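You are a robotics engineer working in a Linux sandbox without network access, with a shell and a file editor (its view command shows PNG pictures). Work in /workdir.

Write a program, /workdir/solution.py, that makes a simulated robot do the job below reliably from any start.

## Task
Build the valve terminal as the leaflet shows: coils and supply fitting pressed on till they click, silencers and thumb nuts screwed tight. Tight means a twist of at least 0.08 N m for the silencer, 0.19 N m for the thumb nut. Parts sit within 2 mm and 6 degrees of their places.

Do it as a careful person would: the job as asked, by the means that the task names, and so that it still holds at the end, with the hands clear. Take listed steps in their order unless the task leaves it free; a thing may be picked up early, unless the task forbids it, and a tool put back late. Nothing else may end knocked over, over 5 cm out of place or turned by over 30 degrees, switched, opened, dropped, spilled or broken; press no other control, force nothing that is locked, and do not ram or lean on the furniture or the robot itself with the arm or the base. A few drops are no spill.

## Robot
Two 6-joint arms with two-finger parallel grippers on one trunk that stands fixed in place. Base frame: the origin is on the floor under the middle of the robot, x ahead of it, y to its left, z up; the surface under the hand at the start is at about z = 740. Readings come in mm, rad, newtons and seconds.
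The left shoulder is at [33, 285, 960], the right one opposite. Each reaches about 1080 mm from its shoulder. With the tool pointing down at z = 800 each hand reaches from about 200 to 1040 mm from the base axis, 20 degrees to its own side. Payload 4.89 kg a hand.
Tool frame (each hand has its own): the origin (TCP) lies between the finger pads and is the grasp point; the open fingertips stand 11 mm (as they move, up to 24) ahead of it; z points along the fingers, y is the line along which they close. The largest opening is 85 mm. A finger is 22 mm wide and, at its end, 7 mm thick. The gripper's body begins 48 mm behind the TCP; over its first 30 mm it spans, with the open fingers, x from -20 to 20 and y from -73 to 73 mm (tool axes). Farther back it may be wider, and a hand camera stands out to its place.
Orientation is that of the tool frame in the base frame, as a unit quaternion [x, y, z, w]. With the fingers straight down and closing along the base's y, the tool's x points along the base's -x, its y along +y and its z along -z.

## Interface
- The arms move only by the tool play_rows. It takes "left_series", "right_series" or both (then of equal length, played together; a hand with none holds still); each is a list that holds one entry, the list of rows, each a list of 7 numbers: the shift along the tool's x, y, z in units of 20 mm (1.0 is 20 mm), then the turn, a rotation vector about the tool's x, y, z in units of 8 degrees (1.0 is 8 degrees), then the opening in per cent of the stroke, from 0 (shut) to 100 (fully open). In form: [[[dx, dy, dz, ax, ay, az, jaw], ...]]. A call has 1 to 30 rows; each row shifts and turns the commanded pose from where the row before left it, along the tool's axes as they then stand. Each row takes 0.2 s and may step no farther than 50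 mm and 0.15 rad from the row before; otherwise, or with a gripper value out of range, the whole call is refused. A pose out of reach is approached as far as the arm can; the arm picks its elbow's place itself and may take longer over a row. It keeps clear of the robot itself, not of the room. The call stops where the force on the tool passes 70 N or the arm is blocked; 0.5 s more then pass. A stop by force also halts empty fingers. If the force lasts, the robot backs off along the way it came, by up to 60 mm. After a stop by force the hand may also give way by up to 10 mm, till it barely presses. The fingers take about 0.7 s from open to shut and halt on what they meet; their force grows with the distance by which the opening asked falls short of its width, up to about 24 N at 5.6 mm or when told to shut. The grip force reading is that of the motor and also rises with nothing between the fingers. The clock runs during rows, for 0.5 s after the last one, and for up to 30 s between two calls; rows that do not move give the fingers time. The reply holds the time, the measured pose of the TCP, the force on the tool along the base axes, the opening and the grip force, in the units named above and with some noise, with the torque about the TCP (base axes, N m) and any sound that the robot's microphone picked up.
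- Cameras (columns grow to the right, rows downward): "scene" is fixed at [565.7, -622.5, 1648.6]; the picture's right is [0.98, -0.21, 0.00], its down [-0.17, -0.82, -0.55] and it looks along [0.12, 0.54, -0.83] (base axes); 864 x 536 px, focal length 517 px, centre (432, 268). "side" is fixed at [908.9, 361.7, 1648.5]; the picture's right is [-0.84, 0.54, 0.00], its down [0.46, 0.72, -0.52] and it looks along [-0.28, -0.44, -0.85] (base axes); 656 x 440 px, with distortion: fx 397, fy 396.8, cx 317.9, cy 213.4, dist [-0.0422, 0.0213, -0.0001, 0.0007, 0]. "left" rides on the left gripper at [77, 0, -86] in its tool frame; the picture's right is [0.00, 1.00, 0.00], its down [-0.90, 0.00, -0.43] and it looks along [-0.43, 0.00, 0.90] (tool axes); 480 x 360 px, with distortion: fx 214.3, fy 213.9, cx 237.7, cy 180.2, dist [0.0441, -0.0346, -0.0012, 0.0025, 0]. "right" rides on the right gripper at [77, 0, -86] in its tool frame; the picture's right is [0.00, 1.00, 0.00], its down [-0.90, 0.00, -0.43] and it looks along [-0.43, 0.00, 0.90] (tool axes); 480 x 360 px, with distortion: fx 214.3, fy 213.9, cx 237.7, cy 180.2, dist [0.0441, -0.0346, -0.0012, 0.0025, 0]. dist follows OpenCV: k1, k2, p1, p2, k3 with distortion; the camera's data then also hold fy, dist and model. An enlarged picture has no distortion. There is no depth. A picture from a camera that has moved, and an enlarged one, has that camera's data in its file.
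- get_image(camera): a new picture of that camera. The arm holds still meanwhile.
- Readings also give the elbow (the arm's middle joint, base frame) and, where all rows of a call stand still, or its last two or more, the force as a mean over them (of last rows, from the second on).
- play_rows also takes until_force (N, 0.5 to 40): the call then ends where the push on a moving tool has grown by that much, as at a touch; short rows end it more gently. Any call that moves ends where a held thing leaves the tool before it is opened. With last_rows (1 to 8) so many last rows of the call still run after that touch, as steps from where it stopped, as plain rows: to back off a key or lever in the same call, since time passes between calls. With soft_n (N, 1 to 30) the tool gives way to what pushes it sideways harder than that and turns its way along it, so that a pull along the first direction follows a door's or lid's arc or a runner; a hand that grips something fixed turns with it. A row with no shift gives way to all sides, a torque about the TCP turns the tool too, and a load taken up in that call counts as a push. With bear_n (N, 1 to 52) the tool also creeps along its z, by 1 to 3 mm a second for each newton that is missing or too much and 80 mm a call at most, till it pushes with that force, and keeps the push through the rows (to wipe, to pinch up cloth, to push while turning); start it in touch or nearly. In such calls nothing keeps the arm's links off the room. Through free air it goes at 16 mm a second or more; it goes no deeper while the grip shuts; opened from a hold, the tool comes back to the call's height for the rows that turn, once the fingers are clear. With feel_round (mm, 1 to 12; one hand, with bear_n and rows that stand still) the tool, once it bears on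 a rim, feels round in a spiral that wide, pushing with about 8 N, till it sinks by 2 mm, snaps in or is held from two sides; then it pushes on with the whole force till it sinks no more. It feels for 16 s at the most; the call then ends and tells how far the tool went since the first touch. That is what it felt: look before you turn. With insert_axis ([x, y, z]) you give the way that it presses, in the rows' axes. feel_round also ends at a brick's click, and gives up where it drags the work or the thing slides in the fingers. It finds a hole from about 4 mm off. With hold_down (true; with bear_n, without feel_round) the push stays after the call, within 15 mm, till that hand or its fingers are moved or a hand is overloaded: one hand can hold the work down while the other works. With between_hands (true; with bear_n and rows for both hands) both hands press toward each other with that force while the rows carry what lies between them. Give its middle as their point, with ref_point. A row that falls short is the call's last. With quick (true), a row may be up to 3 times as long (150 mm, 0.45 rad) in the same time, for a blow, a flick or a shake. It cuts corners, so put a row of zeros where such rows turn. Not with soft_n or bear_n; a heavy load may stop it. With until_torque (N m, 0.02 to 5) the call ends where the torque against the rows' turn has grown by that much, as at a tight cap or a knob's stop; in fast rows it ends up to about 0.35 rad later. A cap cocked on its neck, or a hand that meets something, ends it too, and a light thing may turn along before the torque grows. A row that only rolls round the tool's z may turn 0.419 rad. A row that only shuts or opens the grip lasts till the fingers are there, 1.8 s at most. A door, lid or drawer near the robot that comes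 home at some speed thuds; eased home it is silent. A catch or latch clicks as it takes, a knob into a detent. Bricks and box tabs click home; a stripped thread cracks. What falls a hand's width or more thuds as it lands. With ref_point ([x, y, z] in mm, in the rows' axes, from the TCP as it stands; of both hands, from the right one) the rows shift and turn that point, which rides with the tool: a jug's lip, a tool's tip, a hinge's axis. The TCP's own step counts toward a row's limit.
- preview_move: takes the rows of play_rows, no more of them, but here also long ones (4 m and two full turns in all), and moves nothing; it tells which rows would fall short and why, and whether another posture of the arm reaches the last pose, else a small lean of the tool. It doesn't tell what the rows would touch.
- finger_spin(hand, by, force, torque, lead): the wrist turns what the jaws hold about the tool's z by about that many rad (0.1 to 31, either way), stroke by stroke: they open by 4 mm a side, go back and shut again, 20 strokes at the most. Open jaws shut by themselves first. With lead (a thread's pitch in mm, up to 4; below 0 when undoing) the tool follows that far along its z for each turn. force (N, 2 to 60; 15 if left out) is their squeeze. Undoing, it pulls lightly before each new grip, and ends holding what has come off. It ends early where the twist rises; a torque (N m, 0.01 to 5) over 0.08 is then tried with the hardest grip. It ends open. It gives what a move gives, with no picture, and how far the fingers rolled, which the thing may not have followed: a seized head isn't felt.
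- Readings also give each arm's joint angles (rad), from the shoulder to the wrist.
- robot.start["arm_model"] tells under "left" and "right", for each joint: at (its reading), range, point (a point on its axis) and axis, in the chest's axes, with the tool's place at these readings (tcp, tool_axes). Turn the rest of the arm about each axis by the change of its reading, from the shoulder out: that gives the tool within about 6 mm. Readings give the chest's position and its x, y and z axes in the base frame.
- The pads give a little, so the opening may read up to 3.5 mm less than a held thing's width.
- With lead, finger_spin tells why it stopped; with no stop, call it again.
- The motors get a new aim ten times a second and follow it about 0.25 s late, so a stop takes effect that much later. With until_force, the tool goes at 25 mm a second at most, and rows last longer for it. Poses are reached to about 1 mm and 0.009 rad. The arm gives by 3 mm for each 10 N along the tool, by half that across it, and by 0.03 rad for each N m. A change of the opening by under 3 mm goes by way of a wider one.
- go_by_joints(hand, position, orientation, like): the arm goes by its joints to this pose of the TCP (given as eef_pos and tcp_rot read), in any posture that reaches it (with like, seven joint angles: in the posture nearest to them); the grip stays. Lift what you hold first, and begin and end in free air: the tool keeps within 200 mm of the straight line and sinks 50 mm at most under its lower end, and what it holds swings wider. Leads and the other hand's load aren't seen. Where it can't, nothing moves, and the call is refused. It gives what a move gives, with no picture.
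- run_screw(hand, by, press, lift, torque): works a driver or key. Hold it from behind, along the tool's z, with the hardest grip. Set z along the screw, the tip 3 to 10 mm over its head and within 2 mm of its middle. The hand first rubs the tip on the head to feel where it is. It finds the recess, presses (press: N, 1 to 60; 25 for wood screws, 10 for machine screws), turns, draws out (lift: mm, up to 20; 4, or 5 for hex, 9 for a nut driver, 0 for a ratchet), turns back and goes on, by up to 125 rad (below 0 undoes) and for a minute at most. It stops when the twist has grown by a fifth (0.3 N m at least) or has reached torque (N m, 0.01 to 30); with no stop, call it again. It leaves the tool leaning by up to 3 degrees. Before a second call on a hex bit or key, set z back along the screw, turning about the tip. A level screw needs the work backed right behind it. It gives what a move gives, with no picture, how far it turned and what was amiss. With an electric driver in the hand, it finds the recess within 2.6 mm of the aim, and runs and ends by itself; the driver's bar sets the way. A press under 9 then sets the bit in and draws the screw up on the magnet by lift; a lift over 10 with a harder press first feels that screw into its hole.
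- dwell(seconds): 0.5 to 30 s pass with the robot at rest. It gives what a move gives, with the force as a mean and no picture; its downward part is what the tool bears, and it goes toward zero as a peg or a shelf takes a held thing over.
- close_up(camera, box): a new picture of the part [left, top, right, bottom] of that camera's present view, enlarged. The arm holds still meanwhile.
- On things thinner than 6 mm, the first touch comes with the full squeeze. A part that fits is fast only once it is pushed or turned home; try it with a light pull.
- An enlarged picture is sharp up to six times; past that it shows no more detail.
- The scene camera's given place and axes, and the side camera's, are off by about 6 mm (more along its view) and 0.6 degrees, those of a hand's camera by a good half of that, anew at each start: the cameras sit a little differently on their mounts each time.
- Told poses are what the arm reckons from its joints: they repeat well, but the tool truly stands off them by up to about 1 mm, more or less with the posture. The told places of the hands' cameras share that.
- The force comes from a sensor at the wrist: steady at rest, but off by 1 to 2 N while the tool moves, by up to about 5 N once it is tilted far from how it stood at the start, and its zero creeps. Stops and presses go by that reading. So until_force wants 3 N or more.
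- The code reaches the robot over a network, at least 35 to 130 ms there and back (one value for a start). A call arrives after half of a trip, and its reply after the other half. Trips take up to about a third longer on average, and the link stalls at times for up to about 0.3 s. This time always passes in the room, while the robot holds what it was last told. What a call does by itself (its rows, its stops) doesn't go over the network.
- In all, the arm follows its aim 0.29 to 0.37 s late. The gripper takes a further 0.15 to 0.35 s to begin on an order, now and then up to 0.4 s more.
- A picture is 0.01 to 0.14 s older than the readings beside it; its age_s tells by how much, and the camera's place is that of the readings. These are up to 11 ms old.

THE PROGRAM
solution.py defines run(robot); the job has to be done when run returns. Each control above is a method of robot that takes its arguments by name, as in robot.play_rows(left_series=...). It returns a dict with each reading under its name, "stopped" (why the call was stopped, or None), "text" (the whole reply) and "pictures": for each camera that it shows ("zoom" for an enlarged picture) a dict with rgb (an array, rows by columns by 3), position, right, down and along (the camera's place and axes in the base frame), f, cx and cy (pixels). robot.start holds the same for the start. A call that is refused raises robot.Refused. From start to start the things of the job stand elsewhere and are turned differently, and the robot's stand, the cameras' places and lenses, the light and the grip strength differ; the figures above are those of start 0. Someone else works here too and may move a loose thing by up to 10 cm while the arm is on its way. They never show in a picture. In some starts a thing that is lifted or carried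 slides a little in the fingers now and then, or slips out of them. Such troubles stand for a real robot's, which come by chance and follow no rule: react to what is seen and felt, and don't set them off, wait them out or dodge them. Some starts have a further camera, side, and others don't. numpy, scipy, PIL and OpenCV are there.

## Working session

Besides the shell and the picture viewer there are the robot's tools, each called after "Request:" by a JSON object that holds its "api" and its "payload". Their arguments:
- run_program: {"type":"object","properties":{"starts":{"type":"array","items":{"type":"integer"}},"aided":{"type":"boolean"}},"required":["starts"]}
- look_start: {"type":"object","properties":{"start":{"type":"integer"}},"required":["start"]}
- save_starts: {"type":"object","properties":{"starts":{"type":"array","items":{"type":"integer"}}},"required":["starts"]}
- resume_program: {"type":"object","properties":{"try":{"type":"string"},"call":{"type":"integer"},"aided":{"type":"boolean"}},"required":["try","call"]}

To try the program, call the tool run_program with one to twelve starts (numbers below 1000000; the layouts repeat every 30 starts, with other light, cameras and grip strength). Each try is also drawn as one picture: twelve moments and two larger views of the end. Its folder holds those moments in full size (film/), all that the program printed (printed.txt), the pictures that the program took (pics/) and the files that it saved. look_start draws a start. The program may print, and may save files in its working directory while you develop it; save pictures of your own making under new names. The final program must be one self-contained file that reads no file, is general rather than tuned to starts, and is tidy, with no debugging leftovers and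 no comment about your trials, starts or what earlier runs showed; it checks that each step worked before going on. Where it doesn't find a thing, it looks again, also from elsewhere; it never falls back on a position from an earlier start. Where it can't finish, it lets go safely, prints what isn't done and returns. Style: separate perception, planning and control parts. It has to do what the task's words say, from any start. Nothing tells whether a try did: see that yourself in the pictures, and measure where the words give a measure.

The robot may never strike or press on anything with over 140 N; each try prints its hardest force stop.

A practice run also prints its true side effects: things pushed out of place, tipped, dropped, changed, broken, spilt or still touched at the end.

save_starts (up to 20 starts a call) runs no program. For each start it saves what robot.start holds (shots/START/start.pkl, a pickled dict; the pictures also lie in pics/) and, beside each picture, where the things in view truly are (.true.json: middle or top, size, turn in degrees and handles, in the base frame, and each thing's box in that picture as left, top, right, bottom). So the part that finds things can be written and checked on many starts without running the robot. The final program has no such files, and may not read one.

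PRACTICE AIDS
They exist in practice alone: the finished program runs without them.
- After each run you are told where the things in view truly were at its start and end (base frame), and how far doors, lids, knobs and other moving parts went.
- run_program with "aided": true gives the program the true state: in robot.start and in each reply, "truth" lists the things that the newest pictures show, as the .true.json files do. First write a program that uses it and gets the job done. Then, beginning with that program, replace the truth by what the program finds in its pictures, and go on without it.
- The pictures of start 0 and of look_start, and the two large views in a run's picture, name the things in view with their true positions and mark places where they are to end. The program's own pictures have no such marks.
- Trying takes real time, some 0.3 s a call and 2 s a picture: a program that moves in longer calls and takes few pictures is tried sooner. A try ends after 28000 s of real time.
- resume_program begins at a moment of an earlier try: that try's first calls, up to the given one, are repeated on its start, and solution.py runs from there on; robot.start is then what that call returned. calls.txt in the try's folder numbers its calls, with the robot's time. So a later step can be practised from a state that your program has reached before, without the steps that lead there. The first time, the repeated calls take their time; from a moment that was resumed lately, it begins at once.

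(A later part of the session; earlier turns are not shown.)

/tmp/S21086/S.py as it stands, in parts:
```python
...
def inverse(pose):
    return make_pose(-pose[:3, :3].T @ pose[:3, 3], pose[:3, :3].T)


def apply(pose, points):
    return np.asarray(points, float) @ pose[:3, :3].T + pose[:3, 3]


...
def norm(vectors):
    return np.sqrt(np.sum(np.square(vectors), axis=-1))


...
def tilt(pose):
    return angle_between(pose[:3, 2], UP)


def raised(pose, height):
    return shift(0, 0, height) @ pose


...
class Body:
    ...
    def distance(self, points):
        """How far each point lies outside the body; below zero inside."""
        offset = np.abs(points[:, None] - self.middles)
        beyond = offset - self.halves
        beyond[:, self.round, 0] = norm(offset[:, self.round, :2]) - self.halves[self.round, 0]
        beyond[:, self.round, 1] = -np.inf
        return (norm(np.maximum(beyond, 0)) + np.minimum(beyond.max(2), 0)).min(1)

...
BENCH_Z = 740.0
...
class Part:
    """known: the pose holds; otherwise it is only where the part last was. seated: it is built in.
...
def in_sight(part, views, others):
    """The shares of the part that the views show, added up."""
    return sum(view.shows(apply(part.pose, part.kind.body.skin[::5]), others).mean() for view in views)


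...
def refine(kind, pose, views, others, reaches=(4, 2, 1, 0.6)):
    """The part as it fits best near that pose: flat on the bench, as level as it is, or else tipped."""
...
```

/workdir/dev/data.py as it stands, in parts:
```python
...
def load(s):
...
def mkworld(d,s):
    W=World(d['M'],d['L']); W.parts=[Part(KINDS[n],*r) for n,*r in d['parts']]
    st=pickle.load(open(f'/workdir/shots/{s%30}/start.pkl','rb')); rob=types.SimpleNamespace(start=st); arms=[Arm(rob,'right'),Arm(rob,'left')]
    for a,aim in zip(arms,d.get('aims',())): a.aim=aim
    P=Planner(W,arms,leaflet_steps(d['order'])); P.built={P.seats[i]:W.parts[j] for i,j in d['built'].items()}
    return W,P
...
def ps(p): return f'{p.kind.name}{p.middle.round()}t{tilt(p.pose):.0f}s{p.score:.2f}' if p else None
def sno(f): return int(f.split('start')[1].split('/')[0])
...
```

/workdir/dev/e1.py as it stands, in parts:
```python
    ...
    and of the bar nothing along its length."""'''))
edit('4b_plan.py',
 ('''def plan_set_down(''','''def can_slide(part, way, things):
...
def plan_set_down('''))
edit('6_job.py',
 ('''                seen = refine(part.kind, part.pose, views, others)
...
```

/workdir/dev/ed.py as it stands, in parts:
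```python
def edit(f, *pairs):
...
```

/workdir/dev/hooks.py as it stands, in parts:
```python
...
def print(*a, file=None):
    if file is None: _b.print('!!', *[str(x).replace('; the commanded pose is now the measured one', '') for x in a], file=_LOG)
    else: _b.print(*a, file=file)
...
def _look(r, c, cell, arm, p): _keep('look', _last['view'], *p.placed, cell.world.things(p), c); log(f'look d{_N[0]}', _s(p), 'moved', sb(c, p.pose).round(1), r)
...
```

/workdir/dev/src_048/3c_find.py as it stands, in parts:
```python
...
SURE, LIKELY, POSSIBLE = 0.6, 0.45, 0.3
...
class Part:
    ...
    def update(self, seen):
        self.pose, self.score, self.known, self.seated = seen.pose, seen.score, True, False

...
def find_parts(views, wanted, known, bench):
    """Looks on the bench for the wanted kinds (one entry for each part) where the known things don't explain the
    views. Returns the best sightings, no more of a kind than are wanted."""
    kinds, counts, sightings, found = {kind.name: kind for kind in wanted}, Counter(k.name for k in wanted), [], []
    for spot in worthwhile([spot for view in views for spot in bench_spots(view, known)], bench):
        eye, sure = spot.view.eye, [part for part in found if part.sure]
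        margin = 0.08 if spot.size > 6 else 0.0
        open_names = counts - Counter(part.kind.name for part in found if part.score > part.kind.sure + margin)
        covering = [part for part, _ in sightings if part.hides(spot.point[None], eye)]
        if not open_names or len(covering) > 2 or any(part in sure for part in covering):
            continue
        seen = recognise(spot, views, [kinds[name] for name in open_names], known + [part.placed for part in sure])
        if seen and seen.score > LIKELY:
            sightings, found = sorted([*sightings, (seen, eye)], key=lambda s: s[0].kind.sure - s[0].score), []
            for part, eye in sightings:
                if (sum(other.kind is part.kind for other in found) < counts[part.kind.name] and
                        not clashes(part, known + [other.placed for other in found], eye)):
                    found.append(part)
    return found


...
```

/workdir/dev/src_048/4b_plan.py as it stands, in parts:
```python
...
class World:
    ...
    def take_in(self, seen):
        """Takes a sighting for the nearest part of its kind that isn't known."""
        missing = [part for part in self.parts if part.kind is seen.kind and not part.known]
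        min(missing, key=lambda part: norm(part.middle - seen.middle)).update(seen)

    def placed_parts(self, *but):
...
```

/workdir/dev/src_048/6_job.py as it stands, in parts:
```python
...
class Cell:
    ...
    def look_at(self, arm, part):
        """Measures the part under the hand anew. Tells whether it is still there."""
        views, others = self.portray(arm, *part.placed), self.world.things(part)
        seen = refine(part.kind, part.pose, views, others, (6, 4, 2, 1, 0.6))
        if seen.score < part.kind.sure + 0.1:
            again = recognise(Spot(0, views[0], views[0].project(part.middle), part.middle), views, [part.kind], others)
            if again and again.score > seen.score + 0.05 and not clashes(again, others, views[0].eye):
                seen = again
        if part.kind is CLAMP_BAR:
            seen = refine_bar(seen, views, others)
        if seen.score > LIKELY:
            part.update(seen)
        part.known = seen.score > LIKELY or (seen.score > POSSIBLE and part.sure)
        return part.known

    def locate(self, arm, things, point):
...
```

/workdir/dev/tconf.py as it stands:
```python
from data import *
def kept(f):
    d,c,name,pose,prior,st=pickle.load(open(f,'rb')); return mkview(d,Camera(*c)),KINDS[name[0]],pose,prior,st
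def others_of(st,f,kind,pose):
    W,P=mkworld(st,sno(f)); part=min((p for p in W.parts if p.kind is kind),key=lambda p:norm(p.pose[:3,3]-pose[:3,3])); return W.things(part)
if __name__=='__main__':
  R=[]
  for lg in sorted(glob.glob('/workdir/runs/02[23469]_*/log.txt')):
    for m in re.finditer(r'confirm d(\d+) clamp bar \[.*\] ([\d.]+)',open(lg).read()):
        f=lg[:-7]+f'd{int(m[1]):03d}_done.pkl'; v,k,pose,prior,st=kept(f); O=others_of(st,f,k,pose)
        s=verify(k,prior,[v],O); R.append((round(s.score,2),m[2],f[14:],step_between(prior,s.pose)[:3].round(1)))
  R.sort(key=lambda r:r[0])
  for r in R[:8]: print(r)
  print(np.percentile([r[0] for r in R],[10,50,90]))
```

```bash
cd /workdir; grep -n "merit" dev/src/*.py; sed -n '/^class Part/,/^class /p' dev/src/3c_find.py | head -50; sed -n '/^def recognise/,/^def /p' dev/src/3c_find.py; cat dev/tsurv.py; cat > /tmp/t.py <<'E'
import sys; sys.path.insert(0,'/workdir/dev')
from data import *
for r in('048_start265','038_start235','038_start239','048_start247'):
    f=sorted(glob.glob(f'/workdir/runs/{r}/state*.pkl'),key=lambda f:int(f.split('state')[1][:-4]))[0]
    W,P=mkworld(pickle.load(open(f,'rb')),sno(r))
    for p in W.parts:
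        if tilt(p.pose)>60:
            b=p.kind.body; skin = apply(raised(p.pose, 2), 0.6 * b.skin + 0.4 * b.middle)
            d=np.min([t.body.distance(apply(inverse(t.pose), skin)) for t in W.fixed],0)
            print(r,ps(p),apply(inverse(W.bench),p.middle).round(),(d<0).mean(),d.min())
E
python /tmp/t.py
```

```text
dev/src/3c_find.py:24:    def merit(self):
dev/src/3c_find.py:268:    return max([bar, *(refine(CLAMP_BAR, part.pose, views, others) for part in best)], key=lambda part: part.merit)
dev/src/3c_find.py:304:                    best = part if not best or part.merit > best.merit + 0.01 else best
dev/src/3c_find.py:336:               key=lambda part: part.merit, default=None)
class Part:
    """known: the pose holds; otherwise it is only where the part last was. seated: it is built in.
    fast: it is clicked or screwed in, or lies under a later part. tried: the tool's poses in grasps so far."""
    kind: Kind
    pose: np.ndarray
    score: float = 0.0
    known: bool = True
    fast: bool = False
    seated: bool = False
    tried: tuple = ()

    @property
    def sure(self):
        return self.score > self.kind.sure

    @property
    def merit(self):
        """The score, less a little for poses that show no more than the part's plain sides."""
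        return self.score + 0.04 * self.pose[2, 2]

    def update(self, seen):
        self.pose, self.score, self.known, self.seated = seen.pose, seen.score, True, False

    @property
    def placed(self):
        return Placed(self.kind.body, self.pose)

    @property
    def middle(self):
        return apply(self.pose, self.kind.body.middle)

    @property
    def sunk(self):
        return apply(self.pose, self.kind.body.skin)[:, 2].min() < BENCH_Z - 3

    def hides(self, points, eye):
        rays = unit(points - eye) @ self.pose[:3, :3]
        return np.isfinite(self.kind.body.cast(apply(inverse(self.pose), eye), rays, -4)[0]).all()


def disc(radius):
    size = 2 * max(1, round(radius)) + 1
    return cv2.getStructuringElement(cv2.MORPH_ELLIPSE, (size, size))


def gradients(colours):
    """The contrast at each pixel and the direction, from 0 to pi, across its edge."""
    dx, dy = (cv2.Sobel(colours, -1, *order, scale=0.25) for order in ((1, 0), (0, 1)))
    xx, yy, xy = (np.mean(a * b, axis=2) for a, b in ((dx, dx), (dy, dy), (dx, dy)))
    return np.sqrt(xx + yy), np.arctan2(2 * xy, xx - yy) / 2 % np.pi
def recognise(spot, views, kinds, others):
    """The part at rest on the bench that best explains the spot, or None."""
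    amounts, views, best = paint_amounts(spot), best_views(views, spot), None
    for kind in sorted(kinds, key=lambda k: (k.paint == METAL, -amounts[k.paint], k.body.radius)):
        if amounts[kind.paint] < 25:
            continue
        body = kind.body
        patch = Patch(spot.view, spot.point, 2 * body.radius + 15)
        for rest in kind.rests:
            point = spot.view.at_height(spot.pixel, apply(resting(body, rest), body.middle)[2])[0]
            for score, pose in matching_poses(patch, body, shift(*point), rest)[:2]:
                if score > max(0.35, best.score - 0.15 if best else 0):
                    part = refine(kind, pose, views, others)
                    best = part if not best or part.merit > best.merit + 0.01 else best
            if best and best.score > best.kind.sure + 0.18:
                break
        if best and best.sure:
            break
    return best


def aspects(kind):
def recognise_tumbled(spot, views, kind, others):
    """The part, turned in any way and at any height, that best explains the spot in two views, or None."""
    body, toward = kind.body, unit(spot.view.eye - spot.point)
    second = [view for view in best_views(views, spot) if view is not spot.view]
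    if not second:
        return None
    twins = [thing for thing in others if thing.body is body]
    patch, check = (Patch(view, spot.point, 2 * body.radius + 30).blind_to(twins) for view in (spot.view, second[0]))
    frame, depths = shift(*spot.point) @ swing(UP, toward), np.outer(np.arange(-30, 60, 3), toward)
    matches = sorted((match for rest in aspects(kind) for match in matching_poses(patch, body, frame, rest)[:3]),
                     key=lambda match: -match[0])[:60]
    checked = sorted(((score, *check.best_shift(body, pose, depths)) for score, pose in matches),
                     key=lambda match: -match[0] - match[1])[:8]
    parts = [refine(kind, fit(body, pose, views, FREE, (5, 3), others)[0], views, others) for _, _, pose in checked]
    return max((part for part in parts if not clashes(part, others, spot.view.eye)),
               key=lambda part: part.merit, default=None)


def silhouette(view, things):
from data import *
import time
ALL=[SUPPLY_FITTING,*[SILENCERS]*2,*[SEAL_PLATES]*4,VALVES[BLUE],VALVES[BLUE],VALVES[RED],VALVES[GOLD],*[COILS]*4,CLAMP_BAR,*[THUMB_NUTS]*2]
for pat in sys.argv[1:]:
  for f in sorted(glob.glob(f'/workdir/runs/{pat}/d000_views.pkl')):
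    raw,st,_=pickle.load(open(f,'rb')); V=mkviews(raw); W,P=mkworld(st,sno(f)); t=time.time()
    F=find_parts(V,ALL,W.fixed,W.bench); miss=[]
    for T in truth(sno(f)%30):
        c=[norm(p.middle-T['centre']) for p in F if p.kind.name in T['name']]
        if not c or min(c)>5: miss.append((T['name'],T['centre'],c and round(float(min(c)))))
    print(f.split('/')[-2],len(F),f'{time.time()-t:.0f}s',*[ps(p) for p in F if p.score<p.kind.sure+.03 or (tilt(p.pose)>25 and p.kind is not SEAL_PLATES)],*(['MISS']+miss if miss else []),flush=True)
048_start265 thumb nut[472.  64. 751.]t97s0.59 [-150.   69.   11.] 0.29577464788732394 -4.890344100124821
038_start239 thumb nut[644. 100. 756.]t92s0.59 [-178.  105.   16.] 0.0 28.273986299894176
048_start247 supply fitting[ 478. -217.  747.]t90s0.62 [-144. -111.    7.] 0.0 21.17232243148645
048_start247 coil[653.  50. 768.]t89s0.62 [ 33. 156.  28.] 0.20465686274509803 -3.6670984280551018
```

View /workdir/runs/048_start265/d089_look.jpg

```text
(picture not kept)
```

```bash
cd /workdir; grep -n "POSSIBLE\b.*=\|LIKELY.*= " dev/src/3*.py | head -3; for f in runs/0[2-4]*/log.txt; do grep -v "^   #" $f | grep -A2 -F "moved [0. 0. 0. 0. 0. 0.] True" | cut -c1-110 | sed "s|^|$(echo $f | cut -d/ -f2) |"; done | head -60; grep -v "^   #" runs/048_start247/log.txt | head -12 | cut -c1-150
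```

```text
dev/src/3c_find.py:2:SURE, LIKELY, POSSIBLE = 0.6, 0.45, 0.3
022_start79 look d38 silencer[851. 183. 786.]t0s0.68 moved [0. 0. 0. 0. 0. 0.] True
022_start79 pick silencer left final w 16 30.0 lean 0 cost 1 
022_start79 !! Trouble: the left hand didn't get to its place (stopped in row 3 (left hand): the force on the tool changed
024_start138 look d115 clamp bar[504.  -4. 746.]t60s0.86 moved [0. 0. 0. 0. 0. 0.] True
024_start138 pick clamp bar right relay to [499.   0. 740.] tilt 0 w 16 30.0 lean 30 cost 30 
024_start138 !! Trouble: the fingers missed the clamp bar
029_start182 look d89 thumb nut[807.  34. 747.]t0s0.87 moved [0. 0. 0. 0. 0. 0.] True
029_start182 pick thumb nut left final w 24.5 31.5 lean 0 cost 12 
029_start182 hold d90 [-0.9 -0.2  0.   0.5  0.8 -0.1] True 0.85
033_start198 look d96 clamp bar[515.  -8. 737.]t66s0.70 moved [0. 0. 0. 0. 0. 0.] True
033_start198 pick clamp bar left relay to [499. -11. 740.] tilt 0 w 16 30.0 lean 40 cost 39 
033_start198 !! Trouble: the fingers missed the clamp bar
034_start212 look d81 thumb nut[807.  33. 747.]t0s0.86 moved [0. 0. 0. 0. 0. 0.] True
034_start212 pick thumb nut left final w 24.5 29.5 lean 0 cost 27 
034_start212 hold d82 [-0.   0.1  0.1 -0.4  0.9 -0. ] True 0.8
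037_start218 look d80 clamp bar[564.  76. 744.]t1s0.74 moved [0. 0. 0. 0. 0. 0.] True
037_start218 pick clamp bar right final w 16 30.0 lean 1 cost 3 
037_start218 !! Trouble: the fingers missed the clamp bar
048_start265 look d89 thumb nut[472.  64. 751.]t97s0.59 moved [0. 0. 0. 0. 0. 0.] True
048_start265 pick thumb nut right relay to [521.   1. 740.] tilt 0 w 24.5 34.5 lean 40 cost 47 
048_start265 !! Trouble: the right hand didn't get to its place (stopped in row 3 (right hand): the force on the tool chang
calibrated right [ 621.65 -105.27  762.84] [-3.14 -1.44  5.67 -0.03 -0.11 -0.14] 0.86
order (5, 6, 7, 5)
calibrated left [ 622.13 -105.    763.36] [ 2.47 -0.44 -3.04  0.02  0.26  0.33] 0.86
review d1 [653.  50.] 2 7s
survey 18 coil[653.  50. 768.]t89s0.62
== call 61 built 0 sim 132s real 324s cpu 97s
look d2 supply fitting[ 479. -217.  747.]t90s0.80 moved [-0.7  0.2 -0.   0.  -0.   5.2] True
pick supply fitting right relay to [ 725. -207.  740.] tilt 0 w 14 28.0 lean 30 cost 14 
hold d3 [ 0.6 -0.1  0.   0.1  0.5  0.3] True 0.71
== call 77 built 0 sim 182s real 380s cpu 100s
look d4 supply fitting[ 725. -206.  753.]t0s0.78 moved [-0.9  0.1 -1.3 -0.2 -0.  -0. ] True
pick supply fitting right final w 14 28.0 lean 0 cost 1 
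```

```bash
cd /workdir/dev; export OMP_NUM_THREADS=1 OPENBLAS_NUM_THREADS=1; cat > e.py <<'E'
from ed import edit
edit('3c_find.py',
('''tried: the tool's poses in grasps so far."""''','''tried: the tool's poses in grasps so far.
    doubted: it didn't show at the last look from just above."""'''),
('''    tried: tuple = ()
''','''    tried: tuple = ()
    doubted: bool = False
'''),
('s[0].kind.sure - s[0].score), []','s[0].kind.sure - s[0].merit), []'))
edit('4b_plan.py',
('''        min(missing, key=lambda part: norm(part.middle - seen.middle)).update(seen)
''','''        nearest = min(missing, key=lambda part: norm(part.middle - seen.middle))
        nearest.update(seen)
        nearest.pose = raised(seen.pose, max(0, BENCH_Z - 1 - apply(seen.pose, seen.kind.body.skin)[:, 2].min()))
'''))
edit('6_job.py',
('''Tells whether it is still there."""''','''Tells whether it is still there; if it shows only faintly,
        that counts once it has been doubted and then found again."""'''),
('''(seen.score > POSSIBLE and part.sure)
''','''(seen.score > POSSIBLE and part.doubted)
        part.doubted = seen.score <= LIKELY
'''))
E
python e.py; awk 'length>120' src/*.py; (timeout 300 python tsurv.py 048_start265 038_start235 048_start272 > /tmp/a.txt &) ; timeout 300 python tsurv.py 038_start239 048_start247; cat /tmp/a.txt; grep -B3 "look d81" ../runs/034_start212/log.txt | cut -c1-100;  grep -B3 "look d89" ../runs/029_start182/log.txt | cut -c1-100
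```

```text
038_start239 18 19s thumb nut[644. 100. 756.]t92s0.59
048_start247 18 87s red valve[604. 212. 760.]t1s0.63 clamp bar[ 541. -136.  743.]t0s0.67 supply fitting[ 478. -217.  747.]t90s0.62 coil[653.  50. 768.]t89s0.62 MISS ('solenoid coil', [636.0, -480.0, 754.0], 71)
048_start265 18 31s thumb nut[472.  64. 751.]t97s0.59 MISS ('thumb nut', [827.0, -306.0, 747.0], 321)
038_start235 18 33s thumb nut[ 827. -307.  747.]t0s0.54
048_start272 18 32s red valve[562. 503. 760.]t2s0.62 coil[ 766. -161.  754.]t0s0.62 thumb nut[ 675. -131.  747.]t180s0.64 MISS ('thumb nut', [675.0, -125.0, 747.0], 6)
   #385 896s r 21  [ 448.9 -520.2 1051.2] F [ 0.6 -0.2 -0.6] Tz -0.04 w 85.3 
   #386 902s l 19  [807.2  34.8 847.1] F [ 0.1  0.  -0.6] Tz 0.0 w 45.6 
   #387 904s l 7 {'until_force': 8} [807.3  33.3 824.5] F [0.4 0.1 0.1] Tz 0.01 w 45.6 
look d81 thumb nut[807.  33. 747.]t0s0.86 moved [0. 0. 0. 0. 0. 0.] True
== call 432 built 17 sim 1229s real 1318s cpu 79s
   #433 1235s l 16  [806.8  34.  848.2] F [-0.1  0.3  0.3] Tz 0.01 w 44.7 
   #434 1237s l 7 {'until_force': 8} [807.6  34.  824.3] F [0.  1.1 1.2] Tz 0.01 w 44.7 
look d89 thumb nut[807.  34. 747.]t0s0.87 moved [0. 0. 0. 0. 0. 0.] True
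```

View /workdir/runs/034_start212/d081_look.jpg

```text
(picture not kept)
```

```bash
cd /workdir/dev; cat tlook.py
```

```text
from tconf import *
import S, sys
# compare old/new refine on saved looks of small parts
src=open('/workdir/dev/src_037/3c_find.py').read(); i=src.index('def refine('); j=src.index('def refine_bar')
ns=dict(vars(S)); exec(src[i:j],ns); old=ns['refine']
fs=sorted(glob.glob('/workdir/runs/03[347]_*/d*_look.pkl'))[int(sys.argv[1])::2]
n=0
for f in fs:
    v,k,pose,prior,st=kept(f)
    if k.body.radius>=28: continue
    O=others_of(st,f,k,pose); R=(6,4,2,1,.6)
    a,b=old(k,prior,[v],O,R),refine(k,prior,[v],O,R); n+=1
    if norm(a.middle-b.middle)>1 or abs(a.score-b.score)>.08: print(f[14:],ps(a),'->',ps(b),flush=True)
print(n)
```

```bash
cd /workdir/dev; export OMP_NUM_THREADS=1 OPENBLAS_NUM_THREADS=1; cat > e.py <<'E'
from ed import edit
edit('6_job.py',
('''Tells whether it is still there; if it shows only faintly,
        that counts once it has been doubted and then found again."""''','''Tells whether it is still there. A faint match will do
        where the part is half hidden, or has been doubted before and then found again."""'''),
('''        part.known = seen.score > LIKELY or (seen.score > POSSIBLE and part.doubted)
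''','''        excused = part.doubted or in_sight(part, views, others) < 0.6
        part.known = seen.score > (POSSIBLE if excused else LIKELY)
'''))
E
python e.py; awk 'length>120' src/*.py; cat > /tmp/t.py <<'E'
import sys; sys.path.insert(0,'/workdir/dev')
from tconf import *
for r,d in(('022_start79',38),('024_start138',115),('029_start182',89),('033_start198',96),('034_start212',81),('037_start218',80),('048_start265',89)):
    f=f'/workdir/runs/{r}/d{d:03d}_look.pkl'; v,k,pose,prior,st=kept(f); O=others_of(st,f,k,pose)
    print(r,round(in_sight(Part(k,pose),[v],O),2),ps(refine(k,prior,[v],O,(6,4,2,1,.6))))
E
python /tmp/t.py; cd ..; cp -r dev/src dev/src_049; dev/mk.sh
```

```text
022_start79 1.0 silencer[851. 183. 786.]t0s0.65
024_start138 0.84 clamp bar[509.  -2. 746.]t60s0.34
029_start182 0.24 thumb nut[810.  33. 747.]t180s0.52
033_start198 0.86 clamp bar[521.  -7. 737.]t66s0.31
034_start212 0.28 thumb nut[807.  34. 747.]t0s0.33
037_start218 0.93 clamp bar[564.  77. 744.]t1s0.04
048_start265 0.66 thumb nut[472.  65. 751.]t97s0.32
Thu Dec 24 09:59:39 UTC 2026
```

```bash
cd /workdir/dev; cat > e.py <<'E'
from ed import edit
edit('6_job.py',
('''        if seen.score > LIKELY:
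            part.update(seen)
        excused = part.doubted or in_sight(part, views, others) < 0.6
        part.known = seen.score > (POSSIBLE if excused else LIKELY)
''','''        hidden = in_sight(part, views, others) < 0.5
        if seen.sure or (seen.score > LIKELY and not hidden):
            part.update(seen)
        part.known = seen.score > (POSSIBLE if hidden or part.doubted else LIKELY)
'''))
E
python e.py; awk 'length>120' src/*.py; sed -n '/def look_at/,/def locate/p' src/6_job.py; cd ..; cp dev/src/* dev/src_049/; dev/mk.sh
```

```text
    def look_at(self, arm, part):
        """Measures the part under the hand anew. Tells whether it is still there. A faint match will do
        where the part is half hidden, or has been doubted before and then found again."""
        views, others = self.portray(arm, *part.placed), self.world.things(part)
        seen = refine(part.kind, part.pose, views, others, (6, 4, 2, 1, 0.6))
        if seen.score < part.kind.sure + 0.1:
            again = recognise(Spot(0, views[0], views[0].project(part.middle), part.middle), views, [part.kind], others)
            if again and again.score > seen.score + 0.05 and not clashes(again, others, views[0].eye):
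                seen = again
        if part.kind is CLAMP_BAR:
            seen = refine_bar(seen, views, others)
        hidden = in_sight(part, views, others) < 0.5
        if seen.sure or (seen.score > LIKELY and not hidden):
            part.update(seen)
        part.known = seen.score > (POSSIBLE if hidden or part.doubted else LIKELY)
        part.doubted = seen.score <= LIKELY
        return part.known

    def locate(self, arm, things, point):
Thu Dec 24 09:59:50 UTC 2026
```

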